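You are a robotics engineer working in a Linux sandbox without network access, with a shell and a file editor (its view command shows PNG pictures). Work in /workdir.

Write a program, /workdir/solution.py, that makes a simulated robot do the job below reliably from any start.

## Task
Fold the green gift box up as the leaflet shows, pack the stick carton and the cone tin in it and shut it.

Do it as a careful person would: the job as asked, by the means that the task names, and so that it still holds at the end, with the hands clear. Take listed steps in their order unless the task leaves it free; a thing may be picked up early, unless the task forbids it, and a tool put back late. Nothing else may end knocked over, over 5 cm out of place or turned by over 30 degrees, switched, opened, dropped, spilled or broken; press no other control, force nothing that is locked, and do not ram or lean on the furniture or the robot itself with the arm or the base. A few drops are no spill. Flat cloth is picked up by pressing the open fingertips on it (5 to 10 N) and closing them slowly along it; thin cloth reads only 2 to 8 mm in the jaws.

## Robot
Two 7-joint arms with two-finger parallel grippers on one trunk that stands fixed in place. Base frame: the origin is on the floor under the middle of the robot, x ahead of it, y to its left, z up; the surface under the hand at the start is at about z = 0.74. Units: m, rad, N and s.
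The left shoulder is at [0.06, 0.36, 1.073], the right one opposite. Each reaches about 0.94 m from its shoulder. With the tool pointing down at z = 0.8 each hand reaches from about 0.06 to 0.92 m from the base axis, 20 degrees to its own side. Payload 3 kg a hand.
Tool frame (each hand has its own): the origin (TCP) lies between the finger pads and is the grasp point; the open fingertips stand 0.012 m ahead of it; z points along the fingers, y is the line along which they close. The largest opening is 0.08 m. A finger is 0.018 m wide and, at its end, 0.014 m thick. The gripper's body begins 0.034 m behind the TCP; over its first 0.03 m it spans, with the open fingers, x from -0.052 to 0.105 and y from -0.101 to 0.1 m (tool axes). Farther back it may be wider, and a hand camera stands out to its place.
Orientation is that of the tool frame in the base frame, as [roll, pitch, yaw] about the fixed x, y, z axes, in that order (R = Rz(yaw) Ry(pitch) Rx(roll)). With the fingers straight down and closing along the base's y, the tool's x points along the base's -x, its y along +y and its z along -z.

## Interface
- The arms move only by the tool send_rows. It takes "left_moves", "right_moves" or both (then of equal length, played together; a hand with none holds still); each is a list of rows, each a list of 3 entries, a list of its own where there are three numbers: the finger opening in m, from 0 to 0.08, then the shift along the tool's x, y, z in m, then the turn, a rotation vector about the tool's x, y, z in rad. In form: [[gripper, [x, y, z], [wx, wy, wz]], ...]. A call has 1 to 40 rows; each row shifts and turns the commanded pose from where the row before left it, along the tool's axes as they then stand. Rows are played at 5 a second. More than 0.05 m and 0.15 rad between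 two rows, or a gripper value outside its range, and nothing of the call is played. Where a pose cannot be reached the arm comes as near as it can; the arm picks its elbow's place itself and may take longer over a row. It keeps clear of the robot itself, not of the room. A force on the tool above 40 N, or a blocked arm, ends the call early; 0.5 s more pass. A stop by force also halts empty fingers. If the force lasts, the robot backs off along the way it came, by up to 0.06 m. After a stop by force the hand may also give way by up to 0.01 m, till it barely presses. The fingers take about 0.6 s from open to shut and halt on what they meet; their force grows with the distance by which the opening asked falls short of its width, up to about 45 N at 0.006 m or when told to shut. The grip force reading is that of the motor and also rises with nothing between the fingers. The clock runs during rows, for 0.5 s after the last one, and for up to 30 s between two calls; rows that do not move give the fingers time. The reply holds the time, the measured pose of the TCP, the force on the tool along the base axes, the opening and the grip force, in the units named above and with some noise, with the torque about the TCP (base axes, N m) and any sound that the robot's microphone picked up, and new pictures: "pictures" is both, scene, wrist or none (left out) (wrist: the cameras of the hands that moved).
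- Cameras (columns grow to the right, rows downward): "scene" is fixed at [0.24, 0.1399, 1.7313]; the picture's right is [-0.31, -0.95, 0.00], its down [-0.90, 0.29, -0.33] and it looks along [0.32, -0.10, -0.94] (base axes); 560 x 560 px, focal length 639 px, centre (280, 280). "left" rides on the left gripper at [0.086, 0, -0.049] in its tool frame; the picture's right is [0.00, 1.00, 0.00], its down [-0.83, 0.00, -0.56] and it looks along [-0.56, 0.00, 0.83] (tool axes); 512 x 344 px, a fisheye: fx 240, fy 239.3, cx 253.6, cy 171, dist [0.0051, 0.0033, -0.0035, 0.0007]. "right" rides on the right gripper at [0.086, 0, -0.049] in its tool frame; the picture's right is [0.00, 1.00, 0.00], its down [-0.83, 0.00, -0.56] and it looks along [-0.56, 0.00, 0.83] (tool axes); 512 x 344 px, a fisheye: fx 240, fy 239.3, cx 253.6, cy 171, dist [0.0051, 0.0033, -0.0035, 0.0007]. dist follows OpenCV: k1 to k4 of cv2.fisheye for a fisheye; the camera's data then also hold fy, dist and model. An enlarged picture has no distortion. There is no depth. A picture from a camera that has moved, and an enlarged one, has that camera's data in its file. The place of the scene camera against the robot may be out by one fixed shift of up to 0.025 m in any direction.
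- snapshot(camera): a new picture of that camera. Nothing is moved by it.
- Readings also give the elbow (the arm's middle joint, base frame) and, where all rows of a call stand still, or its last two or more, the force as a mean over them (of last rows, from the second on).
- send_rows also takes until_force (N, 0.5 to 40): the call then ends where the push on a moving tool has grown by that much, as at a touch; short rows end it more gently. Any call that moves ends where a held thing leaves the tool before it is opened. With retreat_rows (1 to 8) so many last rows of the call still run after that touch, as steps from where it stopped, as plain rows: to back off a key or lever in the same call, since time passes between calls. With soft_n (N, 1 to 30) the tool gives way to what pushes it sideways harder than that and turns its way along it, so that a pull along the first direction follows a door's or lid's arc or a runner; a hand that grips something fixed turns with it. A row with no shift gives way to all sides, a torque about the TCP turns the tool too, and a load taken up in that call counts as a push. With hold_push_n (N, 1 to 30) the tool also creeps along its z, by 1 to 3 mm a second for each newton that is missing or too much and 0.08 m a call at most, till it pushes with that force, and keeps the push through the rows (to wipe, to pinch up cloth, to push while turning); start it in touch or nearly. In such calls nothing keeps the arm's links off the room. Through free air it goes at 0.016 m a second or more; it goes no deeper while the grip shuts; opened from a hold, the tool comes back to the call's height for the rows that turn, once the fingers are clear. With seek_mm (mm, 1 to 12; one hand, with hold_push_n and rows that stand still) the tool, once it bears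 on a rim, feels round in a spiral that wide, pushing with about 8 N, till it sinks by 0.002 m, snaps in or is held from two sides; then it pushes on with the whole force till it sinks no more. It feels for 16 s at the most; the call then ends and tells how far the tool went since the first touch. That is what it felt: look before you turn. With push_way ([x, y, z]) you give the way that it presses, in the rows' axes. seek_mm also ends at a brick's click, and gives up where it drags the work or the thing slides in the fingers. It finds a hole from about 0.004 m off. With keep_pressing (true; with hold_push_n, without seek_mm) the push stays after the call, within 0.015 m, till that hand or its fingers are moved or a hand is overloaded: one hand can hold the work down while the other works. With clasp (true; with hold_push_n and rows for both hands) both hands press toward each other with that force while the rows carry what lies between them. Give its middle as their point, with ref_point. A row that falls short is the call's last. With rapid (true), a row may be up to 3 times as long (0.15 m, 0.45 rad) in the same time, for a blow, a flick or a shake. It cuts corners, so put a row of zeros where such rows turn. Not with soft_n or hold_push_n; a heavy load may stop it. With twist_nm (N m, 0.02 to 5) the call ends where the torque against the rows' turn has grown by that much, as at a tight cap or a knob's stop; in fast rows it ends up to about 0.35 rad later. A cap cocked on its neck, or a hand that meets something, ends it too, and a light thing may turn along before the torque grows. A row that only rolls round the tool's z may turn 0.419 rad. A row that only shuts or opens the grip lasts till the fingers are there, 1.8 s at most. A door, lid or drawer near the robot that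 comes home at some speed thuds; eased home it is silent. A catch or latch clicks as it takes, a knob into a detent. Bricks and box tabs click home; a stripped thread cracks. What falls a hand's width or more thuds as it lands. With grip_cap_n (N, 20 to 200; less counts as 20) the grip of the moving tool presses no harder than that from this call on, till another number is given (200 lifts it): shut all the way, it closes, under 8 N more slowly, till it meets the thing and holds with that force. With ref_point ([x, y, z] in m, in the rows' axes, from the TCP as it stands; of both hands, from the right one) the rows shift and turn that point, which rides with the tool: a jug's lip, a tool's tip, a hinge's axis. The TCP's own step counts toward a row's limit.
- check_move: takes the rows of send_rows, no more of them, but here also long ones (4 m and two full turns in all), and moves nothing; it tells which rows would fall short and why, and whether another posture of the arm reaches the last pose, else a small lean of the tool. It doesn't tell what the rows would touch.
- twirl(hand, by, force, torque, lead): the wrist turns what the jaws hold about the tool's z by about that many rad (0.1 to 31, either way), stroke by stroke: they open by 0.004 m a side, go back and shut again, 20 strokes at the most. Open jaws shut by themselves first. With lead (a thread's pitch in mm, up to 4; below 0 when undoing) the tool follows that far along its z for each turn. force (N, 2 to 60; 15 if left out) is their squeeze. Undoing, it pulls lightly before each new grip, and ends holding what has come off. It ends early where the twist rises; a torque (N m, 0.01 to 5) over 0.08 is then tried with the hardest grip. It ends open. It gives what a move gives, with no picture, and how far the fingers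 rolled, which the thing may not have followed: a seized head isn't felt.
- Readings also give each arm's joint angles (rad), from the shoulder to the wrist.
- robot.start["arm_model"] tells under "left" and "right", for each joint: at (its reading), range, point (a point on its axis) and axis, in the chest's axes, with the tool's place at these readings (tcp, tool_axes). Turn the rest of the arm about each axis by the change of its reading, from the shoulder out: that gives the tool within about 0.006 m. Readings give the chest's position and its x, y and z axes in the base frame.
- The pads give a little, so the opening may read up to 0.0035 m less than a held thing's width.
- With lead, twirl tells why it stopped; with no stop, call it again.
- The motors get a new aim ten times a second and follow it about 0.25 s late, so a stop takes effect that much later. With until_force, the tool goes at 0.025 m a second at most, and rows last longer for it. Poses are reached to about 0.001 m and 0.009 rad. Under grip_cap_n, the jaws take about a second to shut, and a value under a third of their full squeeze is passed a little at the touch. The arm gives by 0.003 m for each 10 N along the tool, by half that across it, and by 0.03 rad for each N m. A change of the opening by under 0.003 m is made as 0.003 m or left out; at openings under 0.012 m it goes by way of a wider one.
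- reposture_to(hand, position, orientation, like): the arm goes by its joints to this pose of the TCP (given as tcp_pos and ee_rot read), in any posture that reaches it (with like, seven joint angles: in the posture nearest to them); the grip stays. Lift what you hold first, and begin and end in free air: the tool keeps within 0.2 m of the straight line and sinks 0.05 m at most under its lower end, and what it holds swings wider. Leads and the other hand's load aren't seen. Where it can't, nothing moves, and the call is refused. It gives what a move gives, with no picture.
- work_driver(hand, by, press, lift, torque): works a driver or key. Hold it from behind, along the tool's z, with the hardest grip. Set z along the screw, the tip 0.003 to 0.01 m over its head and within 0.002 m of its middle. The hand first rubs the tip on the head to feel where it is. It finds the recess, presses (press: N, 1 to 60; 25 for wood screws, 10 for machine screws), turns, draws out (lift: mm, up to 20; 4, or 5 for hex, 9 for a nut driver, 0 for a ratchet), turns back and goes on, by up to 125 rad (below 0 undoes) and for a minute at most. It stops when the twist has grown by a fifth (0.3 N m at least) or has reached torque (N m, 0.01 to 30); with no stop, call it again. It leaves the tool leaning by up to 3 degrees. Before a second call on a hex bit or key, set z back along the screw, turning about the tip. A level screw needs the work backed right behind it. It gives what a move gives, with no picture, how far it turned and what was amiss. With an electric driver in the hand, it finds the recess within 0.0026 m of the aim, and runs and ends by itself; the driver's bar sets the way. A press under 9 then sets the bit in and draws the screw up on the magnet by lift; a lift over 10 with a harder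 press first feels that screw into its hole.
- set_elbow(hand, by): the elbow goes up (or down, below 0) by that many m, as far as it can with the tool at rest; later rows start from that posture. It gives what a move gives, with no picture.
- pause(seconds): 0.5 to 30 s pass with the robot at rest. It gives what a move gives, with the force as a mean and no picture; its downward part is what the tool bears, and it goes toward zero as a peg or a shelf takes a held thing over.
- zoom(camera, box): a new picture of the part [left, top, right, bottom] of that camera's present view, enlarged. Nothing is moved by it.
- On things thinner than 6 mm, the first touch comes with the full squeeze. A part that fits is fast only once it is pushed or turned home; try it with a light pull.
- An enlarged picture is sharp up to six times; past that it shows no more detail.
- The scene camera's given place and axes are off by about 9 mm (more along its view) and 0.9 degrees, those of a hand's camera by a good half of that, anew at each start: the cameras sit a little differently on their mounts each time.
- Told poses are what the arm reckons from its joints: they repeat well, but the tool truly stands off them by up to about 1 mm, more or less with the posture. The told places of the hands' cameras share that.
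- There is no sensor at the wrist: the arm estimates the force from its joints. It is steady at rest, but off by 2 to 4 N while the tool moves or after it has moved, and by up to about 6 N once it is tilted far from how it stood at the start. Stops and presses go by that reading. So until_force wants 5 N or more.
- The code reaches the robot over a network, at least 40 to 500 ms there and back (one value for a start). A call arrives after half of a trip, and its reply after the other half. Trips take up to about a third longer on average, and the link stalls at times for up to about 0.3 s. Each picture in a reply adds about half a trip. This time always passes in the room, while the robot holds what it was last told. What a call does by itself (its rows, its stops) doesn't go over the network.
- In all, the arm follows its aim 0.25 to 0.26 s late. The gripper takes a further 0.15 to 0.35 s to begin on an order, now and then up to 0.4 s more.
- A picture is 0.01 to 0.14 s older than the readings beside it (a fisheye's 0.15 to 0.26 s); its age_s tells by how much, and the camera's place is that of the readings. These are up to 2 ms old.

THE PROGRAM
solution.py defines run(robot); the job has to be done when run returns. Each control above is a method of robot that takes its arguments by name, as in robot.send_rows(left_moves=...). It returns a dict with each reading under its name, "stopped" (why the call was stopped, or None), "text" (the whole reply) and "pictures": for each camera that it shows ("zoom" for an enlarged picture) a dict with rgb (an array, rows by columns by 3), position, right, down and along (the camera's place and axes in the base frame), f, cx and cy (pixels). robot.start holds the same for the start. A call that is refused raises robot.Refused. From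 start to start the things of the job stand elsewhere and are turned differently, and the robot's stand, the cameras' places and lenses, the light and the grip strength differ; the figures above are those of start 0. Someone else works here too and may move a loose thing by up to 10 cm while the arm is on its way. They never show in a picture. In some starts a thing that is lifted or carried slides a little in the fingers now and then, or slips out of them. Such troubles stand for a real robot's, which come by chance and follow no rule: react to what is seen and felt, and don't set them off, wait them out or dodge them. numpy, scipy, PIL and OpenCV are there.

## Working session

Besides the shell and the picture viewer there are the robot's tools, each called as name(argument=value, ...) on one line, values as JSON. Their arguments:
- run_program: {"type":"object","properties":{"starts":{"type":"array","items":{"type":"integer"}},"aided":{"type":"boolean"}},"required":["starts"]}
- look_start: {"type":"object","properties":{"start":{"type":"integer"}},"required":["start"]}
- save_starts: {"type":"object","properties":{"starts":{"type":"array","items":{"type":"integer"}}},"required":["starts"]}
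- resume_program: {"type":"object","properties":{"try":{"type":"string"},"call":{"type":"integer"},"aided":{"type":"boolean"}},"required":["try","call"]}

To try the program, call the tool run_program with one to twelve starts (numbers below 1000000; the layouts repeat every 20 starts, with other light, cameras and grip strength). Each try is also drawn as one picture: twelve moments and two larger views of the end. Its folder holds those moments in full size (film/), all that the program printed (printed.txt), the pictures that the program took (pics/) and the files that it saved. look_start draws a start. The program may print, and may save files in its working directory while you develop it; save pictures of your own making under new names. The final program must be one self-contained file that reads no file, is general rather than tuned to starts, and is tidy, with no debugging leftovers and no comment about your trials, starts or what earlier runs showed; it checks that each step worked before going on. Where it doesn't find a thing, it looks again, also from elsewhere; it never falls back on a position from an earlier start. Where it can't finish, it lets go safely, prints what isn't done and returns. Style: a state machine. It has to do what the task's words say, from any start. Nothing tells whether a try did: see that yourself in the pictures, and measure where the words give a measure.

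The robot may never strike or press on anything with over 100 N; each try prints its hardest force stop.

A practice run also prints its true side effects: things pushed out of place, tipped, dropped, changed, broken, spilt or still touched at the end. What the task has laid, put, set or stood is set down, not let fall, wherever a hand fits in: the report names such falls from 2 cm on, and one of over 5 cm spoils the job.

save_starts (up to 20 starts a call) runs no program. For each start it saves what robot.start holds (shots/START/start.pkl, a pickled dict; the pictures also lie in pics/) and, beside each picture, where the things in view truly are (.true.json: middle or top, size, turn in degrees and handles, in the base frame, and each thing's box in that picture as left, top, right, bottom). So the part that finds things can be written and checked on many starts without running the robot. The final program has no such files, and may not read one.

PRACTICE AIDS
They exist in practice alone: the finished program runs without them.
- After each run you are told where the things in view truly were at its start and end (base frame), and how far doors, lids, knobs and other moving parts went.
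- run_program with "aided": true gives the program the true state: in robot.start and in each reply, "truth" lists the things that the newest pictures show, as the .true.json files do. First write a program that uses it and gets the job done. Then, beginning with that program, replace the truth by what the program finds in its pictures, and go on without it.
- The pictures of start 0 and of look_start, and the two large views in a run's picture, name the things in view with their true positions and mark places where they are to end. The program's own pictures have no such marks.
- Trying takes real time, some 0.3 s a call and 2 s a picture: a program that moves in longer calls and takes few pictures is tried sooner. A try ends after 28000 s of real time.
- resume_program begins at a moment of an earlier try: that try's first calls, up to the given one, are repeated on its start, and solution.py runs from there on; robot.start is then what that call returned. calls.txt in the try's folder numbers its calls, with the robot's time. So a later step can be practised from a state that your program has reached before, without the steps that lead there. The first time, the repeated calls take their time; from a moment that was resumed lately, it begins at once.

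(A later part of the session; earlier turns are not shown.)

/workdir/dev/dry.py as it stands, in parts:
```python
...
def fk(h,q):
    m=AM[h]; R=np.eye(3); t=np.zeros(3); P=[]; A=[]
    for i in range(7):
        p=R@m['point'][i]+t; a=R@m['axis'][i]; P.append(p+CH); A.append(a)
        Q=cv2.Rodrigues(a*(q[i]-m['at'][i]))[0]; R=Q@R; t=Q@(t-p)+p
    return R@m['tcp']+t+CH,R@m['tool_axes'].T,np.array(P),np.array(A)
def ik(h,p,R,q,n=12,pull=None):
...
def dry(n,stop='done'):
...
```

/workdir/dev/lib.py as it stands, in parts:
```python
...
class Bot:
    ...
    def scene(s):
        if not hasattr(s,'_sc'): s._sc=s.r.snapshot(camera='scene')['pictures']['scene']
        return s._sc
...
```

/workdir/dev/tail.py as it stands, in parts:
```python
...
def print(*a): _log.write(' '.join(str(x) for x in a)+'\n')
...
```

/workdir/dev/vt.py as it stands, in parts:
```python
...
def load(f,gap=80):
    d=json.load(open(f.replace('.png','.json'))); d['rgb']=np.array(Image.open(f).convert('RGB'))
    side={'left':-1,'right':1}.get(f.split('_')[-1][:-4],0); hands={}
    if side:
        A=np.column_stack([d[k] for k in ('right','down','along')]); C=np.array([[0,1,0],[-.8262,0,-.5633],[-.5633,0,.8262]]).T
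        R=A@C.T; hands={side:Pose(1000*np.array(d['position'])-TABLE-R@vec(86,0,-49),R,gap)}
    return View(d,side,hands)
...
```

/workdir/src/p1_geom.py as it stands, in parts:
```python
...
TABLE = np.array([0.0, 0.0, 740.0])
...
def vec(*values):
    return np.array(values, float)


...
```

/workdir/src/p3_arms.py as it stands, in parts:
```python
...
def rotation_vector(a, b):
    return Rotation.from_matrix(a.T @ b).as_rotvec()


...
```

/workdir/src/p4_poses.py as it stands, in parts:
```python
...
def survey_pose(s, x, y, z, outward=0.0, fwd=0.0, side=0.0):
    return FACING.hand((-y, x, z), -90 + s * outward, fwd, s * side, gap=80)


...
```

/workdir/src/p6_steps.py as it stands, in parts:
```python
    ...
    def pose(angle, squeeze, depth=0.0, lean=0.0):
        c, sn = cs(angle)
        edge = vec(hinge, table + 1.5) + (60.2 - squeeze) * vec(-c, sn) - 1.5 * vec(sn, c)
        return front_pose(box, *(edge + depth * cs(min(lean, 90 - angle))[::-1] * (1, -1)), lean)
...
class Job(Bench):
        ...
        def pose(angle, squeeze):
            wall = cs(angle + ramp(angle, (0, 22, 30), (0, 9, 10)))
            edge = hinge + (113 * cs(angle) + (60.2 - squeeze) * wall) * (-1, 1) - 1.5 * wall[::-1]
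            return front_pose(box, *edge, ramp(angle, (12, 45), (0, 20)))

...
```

```bash
cd /workdir && ls runs/105_start6* | head -8; grep -nE "^#?(2[5-9]|3[0-9]|4[0-9]|5[0-6])[ :]" runs/105_start6*/moves.txt | cut -c1-330 | head -40; sed -n 1,40p dev/tail.py | cut -c1-260
```

```text
calls.txt
ck012.pkl
ck055.pkl
ck065.pkl
ck082.pkl
ck102.pkl
ck121.pkl
ck142.pkl
14:#26 49s pick:1187 l [377. 337. 222.] e[ 0.7 -0.2  0.6] F[-1.  0. -1.] w79.6 j[-0.2 -0.6  0.2  2.9  0.5  0.8 -1.3] r [ 464. -269.   37.] e[ 0.5  0.3 -0.2] F[-0.  0.  0.] w80.0 j[ 0.4  0.3 -0.1  2.6  0.2  0.2 -0.7]
15:#27 50s pick:1188 l [377. 337. 222.] e[ 0.9 -0.2  0.5] F[-1. -1. -1.] w79.6 j[-0.2 -0.6  0.2  2.9  0.5  0.8 -1.3] r [ 464. -269.   21.] e[ 0.5  0.1 -0.6] F[-0.  1.  1.] w80.0 j[ 0.3  0.4 -0.1  2.6  0.2  0.1 -0.7]
16:#28 52s pick:1189 l [377. 337. 222.] e[ 0.9 -0.3  0.5] F[-1. -1. -1.] w79.6 j[-0.2 -0.6  0.2  2.9  0.5  0.8 -1.3] r [ 464. -269.   21.] e[ 0.3  0.  -0.9] F[-0.  1.  1.] w48.9 j[ 0.3  0.4 -0.1  2.6  0.2  0.1 -0.7]
17:#29 55s set_down:1206 l [377. 337. 222.] e[ 0.9 -0.1  0.5] F[-1.  0. -1.] w79.6 j[-0.2 -0.6  0.2  2.9  0.5  0.8 -1.3] r [ 462. -351.   21.] e[ 0.4 -0.1 -0.2] F[-1. -1. -1.] w48.9 j[ 0.2  0.4 -0.1  2.7  0.3  0.1 -1. ]
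18:#30 56s put:1199 l [377. 337. 222.] e[ 0.9 -0.1  0.5] F[-1.  0. -1.] w79.6 j[-0.2 -0.6  0.2  2.9  0.5  0.8 -1.3] r [ 462. -351.   21.] e[ 0.4  0.  -0.7] F[-0.  0.  0.] w79.9 j[ 0.2  0.4 -0.1  2.7  0.3  0.1 -1. ]
19:#31 58s put:1200 l [377. 337. 222.] e[ 1.1 -0.2  0.5] F[-1.  1. -1.] w79.6 j[-0.2 -0.6  0.2  2.9  0.5  0.8 -1.3] r [ 462. -351.  141.] e[ 0.2 -0.3 -1.2] F[-0.  0. -0.] w79.9 j[ 0.3 -0.1 -0.3  2.7 -0.   0.5 -0.7]
20:#33 60s overlook:1016 l [377. 337. 222.] e[ 0.8 -0.3  0.7] F[-1.  1. -2.] w79.6 j[-0.2 -0.6  0.2  2.9  0.5  0.8 -1.3] r [ 465. -160.  222.] e[-0.1  0.  -0.7] F[-0. -2. -1.] w79.9 j[ 0.5 -0.1 -0.1  2.6  0.3  0.7 -1.1]
21:#34 63s align:1341 l [489. 323. 102.] e[ 0.7 -0.5  0.5] F[-2. -0.  1.] w0.0 j[-0.5  0.2  0.6  2.6 -0.2  0.4  0.6] r [617.  -0. 102.] e[0.5 0.6 0.7] F[-1. -1.  1.] w0.0 j[ 0.7  0.7 -0.2  1.8  0.2  0.7  0.1]
22:#37 65s align:1347 l [490. 323.  24.] e[0.4 0.3 0.4] F[-0.  0.  1.] w0.0 j[-0.4  0.4  0.3  2.5 -0.6  0.2  0.9] r [618.  -0.  24.] e[ 0.3  0.  -0.1] F[-1.  0.  0.] w0.0 j[ 0.7  0.8 -0.1  1.7  0.2  0.6  0.1]
23:#38 67s touch_table:1053 l [490. 323.   9.] e[0.8 0.  3.3] F[-3.  1. 10.] w0.0 j[-0.3  0.5  0.3  2.5 -0.7  0.2  0.9] r [618.  -0.   9.] e[0.3 0.1 3.5] F[-3. -2.  8.] w0.0 j[ 0.7  0.8 -0.1  1.7  0.2  0.6  0.1]
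24:#39 75s align:1350 l [522. 151. 142.] e[ 0.1 -0.1 -0.3] F[-1. -1. -1.] w0.0 j[-0.3  0.3  0.7  2.4 -0.3  0.6  0.7] r [ 522. -191.  142.] e[ 0.2 -0.4 -0.8] F[-1.  0. -1.] w0.0 j[ 0.7  0.2 -0.4  2.4  0.1  0.6  0.3]
25:#42 78s overlook:1016 l [403. 227. 211.] e[0. 0. 0.] F[-2. -1. -0.] w79.4 j[-0.3 -0.4  0.6  2.8  0.7  0.7 -1.1] r [ 401. -253.  208.] e[0. 0. 0.] F[-1. -0. -1.] w80.0 j[ 0.7 -0.5 -0.5  2.9 -0.1  0.6 -0.7]
26:#46 80s overlook:1016 l [402. 227. 212.] e[0. 0. 0.] F[-3.  1. -0.] w79.4 j[-0.3 -0.4  0.6  2.8  0.7  0.7 -1.2] r [ 398. -254.  207.] e[0. 0. 0.] F[ 0. -0. -0.] w80.0 j[ 0.6 -0.4 -0.4  2.9  0.   0.6 -0.8]
27:#47 82s overlook:1016 l [392. 233. 217.] e[0. 0. 0.] F[-3.  0.  0.] w79.4 j[-0.2 -0.5  0.6  2.8  0.7  0.8 -1.2] r [ 389. -258.  214.] e[0. 0. 0.] F[-2. -0. -0.] w80.0 j[ 0.6 -0.5 -0.4  2.9 -0.   0.6 -0.8]
28:#48 83s overlook:1016 l [391. 234. 218.] e[0. 0. 0.] F[-2. -1. -1.] w79.4 j[-0.2 -0.5  0.6  2.8  0.7  0.8 -1.3] r [ 386. -260.  213.] e[0. 0. 0.] F[-1. -0. -0.] w80.0 j[ 0.5 -0.5 -0.3  2.9  0.1  0.7 -0.9]
29:#49 84s overlook:1016 l [383. 240. 222.] e[-0.9 -0.   0.4] F[-0. -0. -1.] w79.4 j[-0.2 -0.5  0.5  2.9  0.7  0.8 -1.3] r [ 380. -265.  222.] e[-0.5  0.1  0.3] F[-1. -1. -0.] w80.0 j[ 0.5 -0.6 -0.3  2.9  0.   0.7 -1. ]
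30:#51 86s recover:1044 l [383. 240. 222.] e[ 0.8 -0.2 -0. ] F[-1. -0.  1.] w79.4 j[ 0.1 -0.5  0.2  2.9  0.4  0.7 -1.2] r [ 380. -265.  222.] e[-0.3  0.2  0.2] F[-0. -0.  1.] w80.0 j[ 0.5 -0.6 -0.3  2.9  0.   0.7 -0.9]
31:#54 88s overlook:1016 l [383. 239. 222.] e[ 1.   0.2 -0. ] F[-1. -0.  1.] w79.4 j[ 0.1 -0.5  0.2  2.9  0.4  0.7 -1.2] r [ 379. -266.  222.] e[-0.3 -0.3  0.1] F[-0. -1.  2.] w80.0 j[ 0.5 -0.6 -0.3  2.9  0.   0.7 -0.9]
32:#56 91s align:1341 l [524. 160. 102.] e[1.  0.2 0.2] F[-1.  0. -0.] w0.0 j[ 0.   0.3  0.4  2.4 -0.2  0.5  0.6] r [ 522. -188.  102.] e[ 0.2 -0.5  0.4] F[-0. -2. -0.] w0.0 j[ 0.5  0.3 -0.1  2.4  0.1  0.5  0.3]

# ======== development harness
import pickle, traceback, time as _time, builtins
np.set_printoptions(precision=1,suppress=True,linewidth=200)
_log=open('log.txt','w',buffering=1)
def print(*a): _log.write(' '.join(str(x) for x in a)+'\n')
_N={'front wall':'front','back wall':'back','lid':'lid','tuck flap':'tuck'}
for _s in ('left','right'):
    _N.update({f'{_s} front ear':f'{_s} front ear',f'{_s} back ear':f'{_s} back ear',f'{_s} lid wing':f'{_s} wing',f'{_s} outer wall':f'{_s} outer',f'{_s} wall top':f'{_s} top',f'{_s} inner wall':f'{_s} inner'})
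_short=lambda k:k if ' ' not in k else ''.join(w[0] for w in k.split())
class Spy:
    def __init__(s,r): s.r=r; s.start=r.start; s.Refused=r.Refused; s.T={}; s.n=CALL0; s.t=r.start.get('time',0)
    def __getattr__(s,k):
        f=getattr(s.r,k)
        def g(**a):
            r=f(**a); s.n+=1; s.t=r.get('time',s.t)
            for t in r.get('truth') or []: s.T[t['name'].replace('green gift box ','')]=t
            ex=' | '.join(l for l in r['text'].split('\n') if l and not l.startswith(('time:','left_','right_','chest','left joints allow','right joints allow','stops so far','hardest press')) and 'picture' not in l[:12])
            if ex and k!='snapshot': print(f'  NOTE #{s.n} {s.t:.0f}s',k,ex[:260])
            return r
        return g
def true_card(T):
    P={'front wall':(0,-56.5),'left outer wall':(-108.2,0),'right outer wall':(108.2,0),'green gift box':(0,0),'back wall':(0,56.5)}
    st={_N[k]:t['now'] for k,t in T.items() if k in _N and 'now' in t}
    if 'green gift box' not in T: return st
    b=T['green gift box']; pitch=b.get('tilt',0) if b.get('tilt',0)>3 else 0
    if pitch: st['pitch']=min(pitch+.5,st.get('back',pitch)); st['back']=st.get('back',pitch)-st['pitch']
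    a=[(v[0],56.5-(56.5-v[1])*cs(pitch)[0]) for k,v in P.items() if k in T]; c=[(T[k].get('pivot') or T[k]['centre'])[:2] for k in P if k in T]
    a=np.array(a); c=np.array(c)*1000
    A=a-a.mean(0); C=c-c.mean(0); th=np.degrees(np.arctan2((A[:,0]*C[:,1]-A[:,1]*C[:,0]).sum(),(A*C).sum())) if len(a)>2 else b['yaw']
    o=c.mean(0)-turn(z=th)[:2,:2]@a.mean(0); st.update(x=o[0],y=o[1],yaw=th); return st
_ag=[]; _agreement=agreement
def agreement(*a): _ag.append(round(float(_agreement(*a)),2)); return _ag[-1]
def look(self,*sides,scan=None):
    spy=self.arms.robot; spy.T={}; views=self.arms.views(*sides); tr=true_card(spy.T); prior=dict(self.card); err=None; t0=_time.process_time()
    try: est=follow_card(views,dict(self.card),self.slack,scan or {})
    except Trouble as e: est=None; err=e
    pickle.dump(dict(pics=[(v.raw,v.side,{s:tuple(h) for s,h in v.hands.items()}) for v in views],prior=prior,slack=dict(self.slack),scan=scan,truth=tr,state=self.state,T=spy.T),open(f'look{spy.n:03d}.pkl','wb'))
    o=f'  look #{spy.n} {spy.t:.0f}s '
    if est:
```

```bash
cd /workdir && grep -E "NOTE #(4[2-9]) " runs/105_start6/log.txt | cut -c1-330; grep -h "hardest press" runs/105_start6/log.txt | head -1 | cut -c1-400; grep -n "def overlook_pose" -A8 src/p4_poses.py; grep -n "def survey_pose" -A6 src/p4_poses.py; sed -n 1,110p src/p6_steps.py
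```

```text
  NOTE #42 78s send_rows the right forearm leant on something, up to 33 N | stopped in row 9 (right hand): the arm was blocked (forearm on something outside); the commanded pose is now the measured one
  NOTE #46 80s send_rows the right forearm leant on something, up to 48 N | hardest press of base, trunk or arm so far: 46 N | stopped in row 2 (right hand): the arm was blocked (forearm on something outside); the commanded pose is now the measured one
  NOTE #47 82s send_rows the right forearm leant on something, up to 33 N | hardest press of base, trunk or arm so far: 46 N | stopped in row 2 (right hand): the arm was blocked (forearm on something outside); the commanded pose is now the measured one
  NOTE #48 83s send_rows the right forearm leant on something, up to 45 N | hardest press of base, trunk or arm so far: 46 N | stopped in row 1 (right hand): the arm was blocked (forearm on something outside); the commanded pose is now the measured one
  NOTE #49 84s send_rows hardest press of base, trunk or arm so far: 46 N
  NOTE #46 80s send_rows the right forearm leant on something, up to 48 N | hardest press of base, trunk or arm so far: 46 N | stopped in row 2 (right hand): the arm was blocked (forearm on something outside); the commanded pose is now the measured one
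21:def overlook_pose(box, s):
22-    facing = Frame(np.clip(box.o[0], 380, 540), np.clip(box.o[1], -90, 90), np.clip(wrap(box.yaw + 90), -10, 10) - 90)
23-    return facing.hand((s * 250, -10, 210), -90 + s * 65, side=s * 12, gap=80)
24-
25-
26-def slide_path(start, goal, desk):
27-    """The places through which the flat card slides, keeping off the leaflet."""
28-    swing, a, b = wrap(goal.yaw - start.yaw), start.world(*PIVOT), goal.world(*PIVOT)
29-    count = int((np.linalg.norm(b - a) + 2.9 * abs(swing)) / 10) + 2
17:def survey_pose(s, x, y, z, outward=0.0, fwd=0.0, side=0.0):
18-    return FACING.hand((-y, x, z), -90 + s * outward, fwd, s * side, gap=80)
19-
20-
21-def overlook_pose(box, s):
22-    facing = Frame(np.clip(box.o[0], 380, 540), np.clip(box.o[1], -90, 90), np.clip(wrap(box.yaw + 90), -10, 10) - 90)
23-    return facing.hand((s * 250, -10, 210), -90 + s * 65, side=s * 12, gap=80)
# ---------------------------------------------------------------- the steps

def front_edge_arc(box, hinge, table):
    """Poses in which the left fingers bear on the front wall's edge while it swings up."""
    def pose(angle, squeeze, depth=0.0, lean=0.0):
        c, sn = cs(angle)
        edge = vec(hinge, table + 1.5) + (60.2 - squeeze) * vec(-c, sn) - 1.5 * vec(sn, c)
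        return front_pose(box, *(edge + depth * cs(min(lean, 90 - angle))[::-1] * (1, -1)), lean)
    return pose


class Job(Bench):
    """The states. Each begins and ends with the hands free and checks its result."""

    def check(self, state, least):
        """Makes sure that the folds of a state stand at least at an angle."""
        self.look(*NAME, scan=STATES[state].folds)
        for name in STATES[state].folds:
            self.require(name, least)

    def draw_near(self):
        """Brings a box that has been pushed away back within the hands' reach."""
        if not self.stands_at(self.second_place(), 35):
            self.release_front(LEFT, self.hold_front(LEFT))
            self.overlook(*NAME)
            self.look(*NAME)

    def survey(self):
        """Finds the card, the items and the table, and measures how the hands' cameras sit."""
        arms, aside = self.arms, vec(*((0, 0, 0), (40, -30, 30), (-30, 30, 60))[self.tries["survey"] % 3 - 1])
        arms.move(both(lambda s: survey_pose(s, 400, -s * 210, 290, fwd=-15).moved(aside)))
        views = arms.views(*NAME)
        card = search_card(views, {"x": 520, "y": 0, "yaw": 0}, 350, 180)
        card = fit_card(views, card, {"x": 30, "y": 30, "yaw": 10})
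        x, y, _ = frame_of(card).world(0, 60, 0).clip((420, -150, 0), (580, 80, 0))
        for ahead, apart, outward, fwd, side in ((30, 190, 165, 12, 8), (0, 170, 90, 0, -10), (-50, 170, 0, -10, 5)):
            arms.move(both(lambda s: survey_pose(s, x + ahead, y - s * apart, 190, outward, fwd, side).moved(aside / 2)))
            views += arms.views(*NAME)
        self.card = calibrate(views, card)
        if min(agreement([view], fit_card([view], self.card, {"x": 3, "y": 3, "yaw": 1}, (5, 3))) for view in views) < 0.6:
            raise Trouble("the flat card was not seen clearly")
        self.desk = map_desk(views, self.card)
        for s in NAME:
            arms.correct(s, vec(self.card[s, 6], self.card[s, 7], 0))
        self.note_items(views)

    def needed_room(self):
        """The part of the table that the card and the fingers will still sweep."""
        flat = "front" not in self.card
        first, second = self.first_place() if flat else self.box, self.second_place()
        busy = footprint(second, (-370, -70), (370, 70)) | footprint(second, (-250, -200), (250, 100))
        for t in np.linspace(0, 1, 5):
            busy |= footprint(Frame(*(first.o + t * (second.o - first.o))[:2], -90), (-245, -125), (245, 70))
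        if flat:
            path, sense = next_slide(self.box, first, self.desk)
            if sense < 0:
                path += next_slide(path[-1], first, self.desk)[0]
            for frame in path[::3] + [first]:
                busy |= grown(under_card(frame) | footprint(frame, (-195, 110), (195, 145)), 12)
        return busy

    def clear_room(self):
        """Puts aside the items that lie in the way; tells whether there were any."""
        for item in (CARTON, TIN):
            if item not in self.items:
                self.search_item(item)
        busy = self.needed_room()
        in_way = [item for item, frame in self.items.items() if (busy & under_item(item, frame)).any()]
        for item in in_way:
            self.park(item, busy)
        return bool(in_way)

    def make_room(self):
        """Looks where the items lie now, and puts them aside if need be."""
        self.note_items(self.look(*NAME))
        if self.clear_room():
            self.look(*NAME)

    def align(self):
        """Slides the flat card, by the notches beside its wings, to where both hands can work on it."""
        arms, goal = self.arms, self.first_place()
        self.clear_room()
        path, sense = next_slide(self.box, goal, self.desk)
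        swing = wrap(path[-1].yaw - path[0].yaw)

        def strain(s, camera):
            turned = outward_turn(s, path[0].hand((0, 0, 0), camera))
            return max(abs(turned - 65), abs(turned + s * swing - 65))

        camera = {s: min((-90, 90), key=lambda c: strain(s, c)) for s in NAME}

        def notch(frame, out, z):
            return lambda s: notch_pose(frame, s, sense * s, camera[s], out, z[s] if isinstance(z, dict) else z)

        arms.move(both(notch(path[0], 33, 150)), both(notch(path[0], 33, 90)))
        self.note_items(self.look(*NAME))
        box = self.box
        if not self.stands_at(path[0], 15):
            raise Trouble("the card was moved")
        path = slide_path(box, path[-1], self.desk)
        arms.move(both(notch(box, 33, 12)))
        table = self.touch_table(lambda s, z: notch(box, 33, z)(s), NAME)
        z = {s: table[s] + 0.7 for s in NAME}
        arms.work(both(notch(box, 33, z)), both(notch(box, 0, z), step=8),
                  *(both(notch(frame, 0, z), step=11) for frame in path[1:]), rest(),
                  both(notch(path[-1], 13, 2.5), 2), both(notch(path[-1], 30, 130)))
        self.card.update(x=path[-1].o[0], y=path[-1].o[1], yaw=path[-1].yaw)
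        self.note_items(self.look(*NAME))
        self.overlook(*NAME)
        off = abs(goal.local(self.box.o))
```

```bash
cd /workdir && ls runs/105_start6/film runs/105_start6 | head -70 | tr '\n' ' '; sed -n 38,52p runs/105_start6/calls.txt | cut -c1-300
```

```text
runs/105_start6: calls.txt ck012.pkl ck055.pkl ck065.pkl ck082.pkl ck102.pkl ck121.pkl ck142.pkl ck161.pkl ck199.pkl ck218.pkl ck249.pkl ck260.pkl ck271.pkl ck275.pkl ck288.pkl ck302.pkl ck315.pkl film film.png log.txt look036.pkl look041.pkl look053.pkl look058.pkl look063.pkl look067.pkl look071.pkl look074.pkl look082.pkl look085.pkl look088.pkl look101.pkl look107.pkl look111.pkl look121.pkl look123.pkl look128.pkl look142.pkl look144.pkl look148.pkl look161.pkl look163.pkl look167.pkl look198.pkl look201.pkl look205.pkl look218.pkl look220.pkl look224.pkl look249.pkl look260.pkl look271.pkl look279.pkl look288.pkl look292.pkl look302.pkl look315.pkl look328.pkl moves.txt pics printed.txt solution.py  runs/105_start6/film: 00_0s.png 01_36s.png 02_75s.png 03_99s.png 38 67.1 s send_rows
39 75.1 s send_rows
40 75.2 s snapshot
41 75.3 s snapshot
42 78.5 s send_rows
43 78.6 s snapshot
44 78.7 s snapshot
45 78.8 s snapshot
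46 80.5 s send_rows
47 81.5 s send_rows
48 83.2 s send_rows
49 84.0 s send_rows
50 85.4 s reposture_to
51 86.2 s send_rows
52 86.2 s snapshot
```

View /workdir/runs/105_start6/film/02_75s.png

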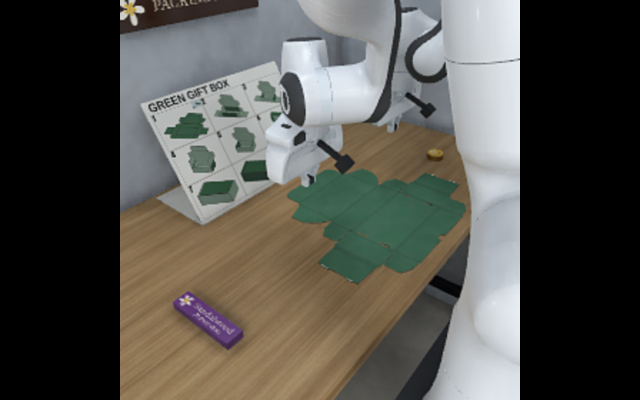

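```bash
cd /workdir && ls dev; sed -n 1,60p dev/dry.py | cut -c1-220
```

```text
build.py
c1.py
c10.py
c11.py
c2.py
c3.py
c4.py
c5.py
c6.py
c7.py
c8.py
c9.py
clr.py
clr2.py
dry.py
e1.py
e10.py
e11.py
e12.py
e13.py
e14.py
e15.py
e16.py
e17.py
e18.py
e19.py
e2.py
e20.py
e21.py
e22.py
e23.py
e24.py
e25.py
e26.py
e27.py
e28.py
e29.py
e3.py
e30.py
e31.py
e32.py
e33.py
e34.py
e35.py
e36.py
e37.py
e38.py
e4.py
e5.py
e6.py
e7.py
e8.py
e9.py
ed.py
i1.py
i2.py
i3.py
i4.py
i5.py
i6.py
i7.py
i8.py
items.py
k1.py
k2.py
k3.py
k4.py
k5.py
kin.py
lg.sh
lib.py
lib2.py
lk.py
ll.sh
mk.sh
model.py
rect.py
res.sh
s10.py
s2.py
s2.sh
s3.py
s4.py
s5.py
s6.py
s7.py
s8.py
s9.py
sheet.py
sl.sh
st.py
t1.py
tail.py
top.py
top2.py
v1.py
v2.py
v3.py
v4.py
v5.py
v6.py
v7.py
v8.py
vt.py
x1.py
xlib.py
y1.py
y2.py
y3.py
y4.py
z1.py
z2.py
z3.py
import glob,pickle,sys,json,builtins
src=''.join(open(f).read()+'\n' for f in sorted(glob.glob('/workdir/src/p*.py'),key=lambda f:f.replace('_','0')))
exec(src.replace('raise Trouble(','('))
np.set_printoptions(precision=1,suppress=True,linewidth=200)
S=pickle.load(open('/workdir/shots/3/start.pkl','rb')); AM={h:{k:np.array(v) for k,v in m.items() if k!='note'} for h,m in S['arm_model'].items() if h in('left','right')}; CH=vec(0,0,1.073)
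def fk(h,q):
    m=AM[h]; R=np.eye(3); t=np.zeros(3); P=[]; A=[]
    for i in range(7):
        p=R@m['point'][i]+t; a=R@m['axis'][i]; P.append(p+CH); A.append(a)
        Q=cv2.Rodrigues(a*(q[i]-m['at'][i]))[0]; R=Q@R; t=Q@(t-p)+p
    return R@m['tcp']+t+CH,R@m['tool_axes'].T,np.array(P),np.array(A)
def ik(h,p,R,q,n=12,pull=None):
    q=np.array(q,float); lo,hi=AM[h]['range'].T
    for _ in range(n):
        c,Q,P,A=fk(h,q); e=np.r_[p-c,.3*cv2.Rodrigues(R@Q.T)[0].ravel()]
        if np.abs(e).max()<3e-4 and pull is None: break
        J=np.vstack([np.cross(A,c-P).T,.3*A.T]); w=np.ones(7)
        for _ in range(2):
            Ji=(J*w).T@np.linalg.inv((J*w)@J.T+1e-5*np.eye(6)); d=Ji@e
            w=np.where(((q+d>hi-.03)&(d>0))|((q+d<lo+.03)&(d<0)),1e-3,w)
        if pull is not None: d+=.3*(np.eye(7)-Ji@J)@(pull-q)
        q=np.clip(q+d*min(1,.2/max(1e-9,np.abs(d).max())),lo,hi)
    return q,1000*np.linalg.norm(e),P
def segd(a,b,c,d):
    t=np.linspace(0,1,8)[:,None]; return np.linalg.norm((a+t*(b-a))[:,None]-(c+t*(d-c))[None],axis=2).min()*1000
TRACE=[]; EVERY=4
class Fake:
    class Refused(Exception): pass
    def __init__(s):
        s.q={h:vec(*S[h+'_joint angles']) for h in AM}; s.P={h:fk(h,s.q[h])[2] for h in AM}; s.pose={h:list(fk(h,s.q[h])[:2]) for h in AM}; s.w={h:.08 for h in AM}; s.t=0; s.rec=[]; s.start=s.rep()
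    def rep(s):
        r={'text':'heard: click','stopped':None}
        for h in AM: r.update({h+'_tcp_pos':s.pose[h][0],h+'_ee_rot':Rotation.from_matrix(s.pose[h][1]).as_euler('xyz'),h+'_width':max(s.w[h],.009),h+'_joint angles':s.q[h]})
        return r
    def send_rows(s,**k):
        rows={h:k[h+'_moves'] for h in AM if h+'_moves' in k}; f=sys._getframe(2); f=f.f_back if f.f_code.co_name=='work' else f
        st={h:dict(j5=0,j6=9,j4=0,err=0,dq=0) for h in rows}; near=999
        for i in range(len(next(iter(rows.values())))):
            for h in rows:
                g,d,w=rows[h][i]; p,R=s.pose[h]; p2,R2=p+R@d,R@cv2.Rodrigues(np.array(w))[0]; q0=s.q[h]
                if np.any(d) or np.any(w):
                    s.q[h],e,s.P[h]=ik(h,p2,R2,s.q[h]); o=st[h]; q=s.q[h]
                    o.update(j5=max(o['j5'],abs(q[4])),j6=min(o['j6'],abs(q[5])),j4=max(o['j4'],q[3]),err=max(o['err'],e),dq=max(o['dq'],abs(q-q0).max()))
                s.pose[h]=[p2,R2]; s.w[h]=g
            if TRACE and any(a in s.state+'/'+f.f_code.co_name for a in TRACE) and i%EVERY==0: print('     ',i,*(f"{h[0]} {JOB.box.local(1000*s.pose[h][0]-TABLE).round()} {s.q[h]}" for h in rows))
            L,Rr=([s.P[h][3],s.P[h][5],s.P[h][6]] for h in('left','right')); near=min(near,*(segd(*L[a:a+2],*Rr[b:b+2]) for a in(0,1) for b in(0,1))); s.t+=.2
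        s.t+=.8; s.rec.append((s.state,f.f_code.co_name,st,near,{h:s.q[h].copy() for h in AM})); return s.rep()
    def reposture_to(s,hand,position,orientation,like):
        s.pose[hand]=[vec(*position),Rotation.from_euler('xyz',orientation).as_matrix()]; s.q[hand],e,s.P[hand]=ik(hand,*s.pose[hand],like,40,vec(*like)); s.t+=2; return s.rep()
    def pause(s,seconds): s.t+=seconds
LAY=json.load(open('/workdir/tmp/layouts.json'))
class Dry(Job):
    def look(self,*a,**k): return []
    def note_items(self,*a): return True
    def feel_front_edge(self,t): return 0.
    def touch_table(self,pose_at,sides): Job.touch_table(self,pose_at,sides); return {s:0. for s in sides}
def best_sighting(views,card,item,area,floor=0): return namedtuple('S','frame whole')(JOB.items[item] if not floor else Frame(*JOB.box.world(*((-20,20,0) if item is CARTON else (42,-19,0)))[:2],JOB.box.yaw+14),True)
Arms.views=lambda *a:[]
def dry(n,stop='done'):
    global JOB
```

```bash
cd /workdir && export OMP_NUM_THREADS=1 && cat > dev/a1.py <<'E'
src=open('/workdir/dev/dry.py').read().split('def segd')[0]
exec(src)
for q in ([0.7,0.2,-0.4,2.4,0.1,0.6,0.3],[0.7,-0.5,-0.5,2.9,-0.1,0.6,-0.7],[0.6,-0.4,-0.4,2.9,0,0.6,-0.8],[0.5,-0.6,-0.3,2.9,0,0.7,-1.0],[0.5,-0.1,-0.1,2.6,.3,.7,-1.1]):
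    c,Q,P,A=fk('right',q); print((1000*c).round(), 'elbow',(1000*P[3]).round(),'j5',(1000*P[4]).round(),'j6',(1000*P[5]).round(),'j7',(1000*P[6]).round())
print(AM['right']['range'])
E
python3 dev/a1.py; grep -m2 "desk" runs/105_start6/log.txt | cut -c1-200; python3 - <<'E'
import json,glob
t=json.load(open(glob.glob('/workdir/shots/6/pics/*scene.true.json')[0]))
for x in (t if isinstance(t,list) else t.get('things',[])): print(x['name'],x.get('centre') or x.get('top'),x.get('size'))
E
grep -l "leant" runs/*/log.txt | tr '\n' ' '
```

```text
[ 532. -222.  876.] elbow [ 186. -296. 1368.] j5 [ 453. -234. 1086.] j6 [ 453. -234. 1086.] j7 [ 535. -219.  976.]
[ 395. -249.  954.] elbow [  18. -447. 1385.] j5 [ 302. -316. 1147.] j6 [ 302. -316. 1147.] j7 [ 390. -268. 1052.]
[ 387. -261.  927.] elbow [  34. -416. 1394.] j5 [ 306. -312. 1130.] j6 [ 306. -312. 1130.] j7 [ 389. -276. 1025.]
[ 391. -260.  987.] elbow [ -28. -436. 1378.] j5 [ 291. -320. 1180.] j6 [ 291. -320. 1180.] j7 [ 384. -279. 1085.]
[ 443. -175.  927.] elbow [ 108. -343. 1396.] j5 [ 379. -226. 1137.] j6 [ 379. -226. 1137.] j7 [ 454. -192. 1025.]
[[-2.9  2.9]
 [-1.7  1.7]
 [-2.9  2.9]
 [ 0.1  3. ]
 [-2.9  2.9]
 [-0.6  3.1]
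 [-3.6  2.1]]
  desk [ 246. -534.  738.   78.] card [430.6 112.8 -68.4] {'stick carton': (array([502., 464.]), -63), 'cone tin': (array([ 463., -270.]), 45)} [ 3.2  4.9  3.5 -0.2  0.  -0.4 -0.8  0.3 -0.1] [-2.9 -1.
green gift box [0.43, 0.113, 0.741] [0.216, 0.113, 0.003]
stick carton [0.503, 0.465, 0.749] [0.15, 0.036, 0.018]
green gift box inside [0.434, 0.114, 0.743] [0.172, 0.086]
cone tin [0.462, -0.271, 0.749] [0.05, 0.05, 0.018]
green gift box left lid wing [0.548, 0.287, 0.741] None
green gift box right inner wall [0.506, -0.079, 0.741] None
green gift box left back ear [0.463, 0.265, 0.741] None
green gift box right wall top [0.494, -0.048, 0.741] None
leaflet [0.83, 0.076, 0.873] [0.42, 0.193, 0.265]
green gift box right back ear [0.558, 0.023, 0.741] None
green gift box left inner wall [0.355, 0.305, 0.741] None
green gift box right lid wing [0.635, 0.065, 0.741] None
green gift box tuck flap [0.667, 0.206, 0.741] None
green gift box left wall top [0.367, 0.274, 0.741] None
green gift box lid [0.591, 0.176, 0.741] None
green gift box right outer wall [0.481, -0.016, 0.741] None
runs/042_start3/log.txt runs/054_start3/log.txt runs/105_start6/log.txt 
```

```bash
cd /workdir && ls shots/6/pics; ls runs/105_start6/pics | head -30 | tr '\n' ' '
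```

```text
000_left.json
000_left.png
000_left.true.json
000_right.json
000_right.png
000_right.true.json
000_scene.json
000_scene.png
000_scene.true.json
000_left.json 000_left.png 000_right.json 000_right.png 000_scene.json 000_scene.png 002_left.json 002_left.png 003_right.json 003_right.png 006_left.json 006_left.png 007_right.json 007_right.png 009_left.json 009_left.png 010_right.json 010_right.png 013_left.json 013_left.png 014_right.json 014_right.png 017_left.json 017_left.png 025_left.json 025_left.png 030_right.json 030_right.png 039_right.json 039_right.png 
```

```bash
cd /workdir && export OMP_NUM_THREADS=1 && cat > dev/a2.py <<'E'
src=open('/workdir/dev/dry.py').read().split('def segd')[0]
exec(src)
L=json.load(open('/workdir/tmp/layouts.json'))
print(str(L if isinstance(L,dict) else L[0])[:400])
from collections import defaultdict
D=defaultdict(list)
for f in sorted(glob.glob('/workdir/runs/09[0-9]*/moves.txt')+glob.glob('/workdir/runs/10*/moves.txt')):
    for l in open(f):
        m=re.findall(r'j\[([^\]]*)\]',l)
        if len(m)!=2: continue
        q=np.array(m[1].split(),float); P=fk('right',q)[2]*1000
        D[l.split()[2].split(':')[0]].append((round(min(P[3][1],P[5][1]-10)),f.split('/')[3],l.split()[0],P[3][1].round(),P[5][1].round()))
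for k,v in sorted(D.items(),key=lambda kv:min(kv[1])): print(k,len(v),sorted(v)[:3])
E
python3 dev/a2.py | cut -c1-260 | head -24; grep -h "^  desk" runs/*/log.txt | awk '{print $3,$4}' | sort -k1,1 | uniq | awk '{print $1}' | tr -d '[' | sort -n | uniq | tr '\n' ' '; grep -h leant runs/042_start3/log.txt runs/054_start3/log.txt | cut -c1-200
```

```text
{'0': {'st': {'x': 414.0, 'y': -53.0, 'yaw': -83.0}, 'desk': [285.0, 783.0, -88.5], 'carton': [612, 272, -105.0], 'tin': [666, -220, -170.0]}, '1': {'st': {'x': 554.0, 'y': -129.0, 'yaw': 35.0}, 'desk': [339.0, 831.0, 46.5], 'carton': [483, 324, 51.0], 'tin': 
pick 240 [(-447, '093b_start19', '#261', np.float64(-383.0), np.float64(-437.0)), (-446, '093b_start19', '#243', np.float64(-380.0), np.float64(-436.0)), (-442, '093b_start19', '#313', np.float64(-389.0), np.float64(-432.0))]
overlook 460 [(-447, '105_start6', '#42', np.float64(-447.0), np.float64(-316.0)), (-444, '093_start0', '#31', np.float64(-444.0), np.float64(-344.0)), (-436, '099_start17', '#41', np.float64(-436.0), np.float64(-320.0))]
recover 35 [(-436, '105_start6', '#51', np.float64(-436.0), np.float64(-320.0)), (-417, '105_start9', '#24', np.float64(-417.0), np.float64(-362.0)), (-406, '099_start13', '#22', np.float64(-406.0), np.float64(-393.0))]
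survey 56 [(-422, '099_start13', '#4', np.float64(-422.0), np.float64(-363.0)), (-396, '105_start9', '#4', np.float64(-396.0), np.float64(-363.0)), (-393, '105_start16', '#4', np.float64(-393.0), np.float64(-332.0))]
set_down 19 [(-417, '105_start9', '#37', np.float64(-417.0), np.float64(-362.0)), (-406, '099_start13', '#35', np.float64(-406.0), np.float64(-393.0)), (-372, '094_start7', '#28', np.float64(-348.0), np.float64(-362.0))]
put 88 [(-417, '105_start9', '#38', np.float64(-417.0), np.float64(-362.0)), (-417, '105_start9', '#39', np.float64(-417.0), np.float64(-362.0)), (-406, '099_start13', '#36', np.float64(-406.0), np.float64(-393.0))]
hold_front 76 [(-401, '099_start3', '#92', np.float64(-401.0), np.float64(-316.0)), (-401, '105_start6', '#124', np.float64(-401.0), np.float64(-316.0)), (-383, '099_start17', '#287', np.float64(-383.0), np.float64(-243.0))]
pinch 114 [(-401, '099_start3', '#93', np.float64(-401.0), np.float64(-316.0)), (-401, '105_start6', '#125', np.float64(-401.0), np.float64(-316.0)), (-378, '098_start1', '#122', np.float64(-378.0), np.float64(-334.0))]
search_item 38 [(-394, '093b_start19', '#341', np.float64(-394.0), np.float64(-208.0)), (-390, '093b_start19', '#307', np.float64(-390.0), np.float64(-238.0)), (-390, '093b_start19', '#316', np.float64(-390.0), np.float64(-238.0))]
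let_go 22 [(-383, '099_start17', '#291', np.float64(-383.0), np.float64(-243.0)), (-383, '099_start17', '#304', np.float64(-383.0), np.float64(-243.0)), (-371, '099_start13', '#20', np.float64(-371.0), np.float64(-331.0))]
inspect 90 [(-377, '093b_start19', '#333', np.float64(-377.0), np.float64(-264.0)), (-377, '093b_start19', '#335', np.float64(-377.0), np.float64(-264.0)), (-367, '099_start13', '#236', np.float64(-367.0), np.float64(-262.0))]
back 98 [(-372, '094_start7', '#95', np.float64(-366.0), np.float64(-362.0)), (-372, '098_start5', '#129', np.float64(-366.0), np.float64(-362.0)), (-371, '099_start13', '#125', np.float64(-369.0), np.float64(-361.0))]
pack_carton 14 [(-367, '099_start13', '#230', np.float64(-367.0), np.float64(-262.0)), (-361, '092_start4', '#218', np.float64(-361.0), np.float64(-261.0)), (-361, '098_start5', '#266', np.float64(-361.0), np.float64(-261.0))]
hold_tuck 120 [(-367, '099_start13', '#240', np.float64(-367.0), np.float64(-262.0)), (-367, '099_start13', '#242', np.float64(-367.0), np.float64(-262.0)), (-361, '092_start4', '#224', np.float64(-361.0), np.float64(-261.0))]
align 87 [(-365, '105_start16', '#43', np.float64(-365.0), np.float64(-247.0)), (-362, '099_start13', '#57', np.float64(-362.0), np.float64(-241.0)), (-352, '094_start2', '#42', np.float64(-352.0), np.float64(-208.0))]
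release_tuck 60 [(-361, '099_start3', '#167', np.float64(-361.0), np.float64(-261.0)), (-361, '105_start11', '#197', np.float64(-361.0), np.float64(-261.0)), (-356, '093_start0', '#197', np.float64(-356.0), np.float64(-253.0))]
release_front 28 [(-355, '093_start0', '#139', np.float64(-355.0), np.float64(-260.0)), (-355, '093b_start19', '#124', np.float64(-355.0), np.float64(-260.0)), (-355, '094_start2', '#134', np.float64(-355.0), np.float64(-260.0))]
tuck 72 [(-355, '098_start5', '#303', np.float64(-355.0), np.float64(-249.0)), (-355, '098_start5', '#305', np.float64(-355.0), np.float64(-249.0)), (-355, '099_start17', '#255', np.float64(-355.0), np.float64(-249.0))]
pack_tin 14 [(-355, '105_start9', '#195', np.float64(-355.0), np.float64(-331.0)), (-214, '098_start1', '#208', np.float64(-214.0), np.float64(-50.0)), (-214, '105_start6', '#255', np.float64(-214.0), np.float64(-50.0))]
ears 140 [(-353, '094_start7', '#106', np.float64(-353.0), np.float64(-275.0)), (-348, '094_start2', '#128', np.float64(-348.0), np.float64(-243.0)), (-344, '093_start0', '#130', np.float64(-344.0), np.float64(-269.0))]
wing 75 [(-344, '098_start1', '#236', np.float64(-344.0), np.float64(-272.0)), (-336, '105_start6', '#283', np.float64(-336.0), np.float64(-225.0)), (-331, '098_start5', '#283', np.float64(-331.0), np.float64(-268.0))]
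touch_table 59 [(-340, '105_start9', '#46', np.float64(-340.0), np.float64(-327.0)), (-338, '093b_start19', '#27', np.float64(-338.0), np.float64(-320.0)), (-336, '094_start2', '#53', np.float64(-336.0), np.float64(-235.0))]
shut 95 [(-337, '098_start1', '#270', np.float64(-337.0), np.float64(-206.0)), (-336, '105_start16', '#267', np.float64(-336.0), np.float64(-164.0)), (-336, '105_start16', '#268', np.float64(-336.0), np.float64(-164.0))]
246. 249. 294. 345. 348. 396. NOTE the right forearm leant on something, up to 72 N | hardest press of base, trunk or arm so far: 69 N | stopped in row 5 (right hand): the arm was blocked (forearm on something outside); the comman
NOTE right hand out of reach, approached as far as the arm can: row 8 (row 8: the arm would meet the other arm; short by 0.012 m and 0.0 rad) | the left forearm leant on something, up to 15 N
```

```bash
cd /workdir && for f in runs/09[2-9]*/log.txt runs/105*/log.txt; do echo -n "$(echo $f | cut -d/ -f2) "; grep -m1 "^  desk" $f | cut -c1-36; echo; done | grep desk | sort -t_ -k2,2 -u | tr -s ' ' | tr '\n' ';'; echo; grep -n "def map_desk" -A48 src/p2b_things.py | cut -c1-170; cat dev/mk.sh | head -5
```

```text
093_start0 desk [ 294. -633. 786. -82.5];098_start1 desk [ 348. -633. 828. 28.5];105_start11 desk [ 348. -534. 822. -24.] car;099_start13 desk [ 345. -684. 843. -84.] car;105_start16 desk [ 246. -681. 720. -118.5];099_start17 desk [ 246. -537. 714. 112.5];093b_start19 desk [ 249. -735. 714. -192.] car;094_start2 desk [ 246. -537. 741. 96.] car;099_start3 desk [ 249. -636. 726. -25.5];098_start5 desk [ 396. -588. 849. 151.5];105_start6 desk [ 246. -534. 738. 78.] car;094_start7 desk [ 396. -690. 864. -33.] car;099_start8 desk [ 348. -585. 828. -7.5];105_start9 desk [ 246. -735. 729. -117.] car;
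124:def map_desk(views, state):
125-    """The table's front edge and right end, the leaflet's foot and middle, and the bare wood."""
126-    seen, wood, pale = np.zeros((3, *GRID.shape[:2]))
127-    for view in views:
128-        image, shown = top_view(view, state, 0)
129-        warm = colour_shares(image, shown)[0]
130-        r, g, b = cv2.split(image)
131-        plain = shown & ((g - np.maximum(r, b)) / (g + 12) < GREEN / 2)
132-        seen += shown
133-        wood += plain & (warm > -0.14)
134-        pale += plain & (warm < -0.18)
135-    card = grown(under_card(frame_of(state)), 12)
136-    bare, other = (wood > 0.5 * seen) & ~card, (pale > 0.5 * seen) & ~card
137-    xs, ys = GRID[:, 0, 0], GRID[0, :, 1]
138-
139-    def step_up(mask, span, columns, depth):
140-        """The x within a span at which a mask sets in most clearly, and how clearly."""
141-        rows = mask[:, columns].sum(axis=1)
142-        rise = [rows[i:i + depth].mean() - rows[i - depth:i].mean() if span[0] < x < span[1] else 0
143-                for i, x in enumerate(xs)]
144-        return xs[np.argmax(rise)], max(rise) * CELL
145-
146-    edge, width = step_up(1.0 * bare - other, (140, 480), abs(ys) < 450, 6)
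147-    if width < 250:
148-        raise Trouble("the table's edge was not seen")
149-    foot, width = step_up(1.0 * other - bare, (edge + 350, min(edge + 580, 1050)), abs(ys) < 380, 4)
150-    strip = other[(xs > foot) & (xs < foot + 15)].any(axis=0) & (abs(ys) < 420)
151-    if width < 200 or not strip.any():
152-        raise Trouble("the leaflet was not seen")
153-    middle, depth = np.mean(np.percentile(ys[strip], (2, 98))), (xs > edge + 20) & (xs < foot)
154-    beyond = (other[depth].sum(axis=0) > np.maximum(2 * bare[depth].sum(axis=0), 15)) & (ys < middle - 450)
155-    bare = grown(grown(bare | card, 9), -9)
156-    return Desk(edge, ys[beyond].max() if beyond.any() else middle - 600, foot, middle, bare)
157-
158-
#!/bin/bash
cd /workdir/dev; cat lib.py lib2.py "$@" > ../solution.py; python3 -m py_compile ../solution.py
```

```bash
cd /workdir && export OMP_NUM_THREADS=1 && cat > dev/a3.py <<'E'
src=open('/workdir/dev/dry.py').read().split('def segd')[0]
exec(src)
for f in sorted(glob.glob('/workdir/runs/09[2-9]*/moves.txt')+glob.glob('/workdir/runs/105*/moves.txt')):
    prev=None
    for l in open(f):
        m=re.findall(r'j\[([^\]]*)\]',l)
        if len(m)!=2: continue
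        q=np.array(m[1].split(),float); P=fk('right',q)[2]*1000; pos=re.search(r' r (\[[^\]]*\])',l)[1]
        cur=(l.split()[0],l.split()[2].split(':')[0],pos,q,round(P[3][1]))
        if P[3][1]<-405 and prev and prev[4]>=-405: print(f.split('/')[3],*prev,'->',*cur)
        prev=cur
for n in range(20):
    St=pickle.load(open(f'/workdir/shots/{n}/start.pkl','rb')); o=[]
    for x,y,z in ((400,210,290),(430,230,290),(440,210,280)):
        q=vec(*St['right_joint angles']); c,R,_,_=fk('right',q); pose=survey_pose(1,x,-y,z,fwd=-15); p=(pose.p+TABLE)/1000
        for t in np.linspace(0,1,8): q,e,P=ik('right',c+t*(p-c),R@cv2.Rodrigues(t*rotation_vector(R,pose.R))[0],q)
        o.append(round(P[3][1]*1000))
    print(n,o,end='; ')
E
python3 dev/a3.py | tr -s ' ' | cut -c1-1000
```

```text
093_start0 #28 align [ 516. -191. 142.] [ 0.6 0.1 -0.2 2.5 0.1 0.5 0.3] -310 -> #31 overlook [ 379. -282. 222.] [ 0.5 -0.6 -0.4 2.9 -0. 0.7 -1. ] -444
094_start7 #38 align [ 607. -231. 142.] [ 0.7 0.4 -0.5 2.2 0.3 0.7 0. ] -268 -> #41 overlook [ 467. -319. 222.] [ 0.6 -0.3 -0.6 2.7 0.1 0.7 -1.1] -414
098_start1 #49 align [ 559. -215. 142.] [ 0.5 0.2 -0.2 2.3 0.1 0.6 0.2] -306 -> #52 overlook [ 424. -314. 222.] [ 0.4 -0.4 -0.4 2.8 0.1 0.7 -1.2] -410
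099_start13 #1 survey [ 403. -210. 302.] [ 0.2 -0.4 0.2 2.5 0.2 1.3 0.3] -354 -> #4 survey [ 486. -342. 202.] [ 0.7 -0.3 -0.7 2.8 -0.1 0.4 -2.9] -422
099_start13 #20 let_go [ 411. -319. 202.] [ 0.2 -0.3 -0.1 2.7 0.1 0.9 0. ] -371 -> #21 overlook [ 437. -337. 222.] [ 0.3 -0.4 -0.4 2.8 0.1 0.7 -1.1] -406
099_start17 #38 align [ 522. -191. 142.] [ 0.5 0.2 -0.1 2.4 0. 0.6 0.3] -299 -> #41 overlook [ 370. -251. 222.] [ 0.5 -0.6 -0.3 2.9 0.1 0.7 -0.9] -436
099_start17 #47 align [ 522. -191. 142.] [ 0.4 0.2 -0. 2.4 0. 0.6 0.3] -304 -> #50 overlook [ 368. -256. 222.] [ 0.4 -0.6 -0.2 3. 0.1 0.7 -0.9] -419
099_start17 #56 align [ 522. -191. 142.] [ 0.3 0.2 0.1 2.4 -0. 0.6 0.4] -310 -> #59 overlook [ 364. -261. 222.] [ 0.4 -0.6 -0.1 3. 0.2 0.7 -1. ] -411
099_start3 #29 align [ 525. -191. 142.] [ 0.5 0.2 -0.2 2.4 0.1 0.6 0.3] -306 -> #32 overlook [ 374. -262. 222.] [ 0.5 -0.6 -0.3 2.9 0. 0.7 -0.9] -436
105_start11 #56 align [ 559. -215. 142.] [ 0.6 0.2 -0.3 2.3 0.1 0.6 0.2] -301 -> #59 overlook [ 423. -291. 222.] [ 0.5 -0.4 -0.4 2.8 0. 0.7 -1.1] -414
105_start6 #39 align [ 522. -191. 142.] [ 0.7 0.2 -0.4 2.4 0.1 0.6 0.3] -296 -> #42 overlook [ 401. -253. 208.] [ 0.7 -0.5 -0.5 2.9 -0.1 0.6 -0.7] -447
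105_start6 #61 align [ 522. -191. 142.] [ 0.5 0.2 -0.1 2.4 0. 0.6 0.3] -299 -> #64 overlook [ 379. -266. 222.] [ 0.5 -0.5 -0.3 2.9 0.1 0.7 -1. ] -421
105_start9 #22 let_go [ 426. -308. 202.] [ 0.2 -0.2 -0.1 2.7 0.1 0.9 0. ] -365 -> #23 overlook [ 370. -337. 222.] [ 0.3 -0.6 -0.3 3. 0. 0.7 -1. ] -417
105_start9 #28 search_item [ 402. -278. 302.] [ 0.1 -0.5 0.1 2.6 0.1 1.2 0.2] -360 -> #31 overlook [ 370. -337. 222.] [ 0.3 -0.6 -0.3 3. 0. 0.7 -1. ] -417
0 [-364, -359, -352]; 1 [-352, -350, -345]; 2 [-355, -352, -347]; 3 [-371, -365, -357]; 4 [-353, -350, -345]; 5 [-357, -354, -348]; 6 [-358, -354, -348]; 7 [-352, -349, -345]; 8 [-362, -357, -351]; 9 [-346, -345, -341]; 10 [-350, -348, -344]; 11 [-362, -357, -351]; 12 [-364, -359, -352]; 13 [-352, -350, -345]; 14 [-348, -347, -343]; 15 [-366, -361, -354]; 16 [-357, -354, -348]; 17 [-364, -360, -353]; 18 [-330, -332, -331]; 19 [-339, -339, -337]; 
```

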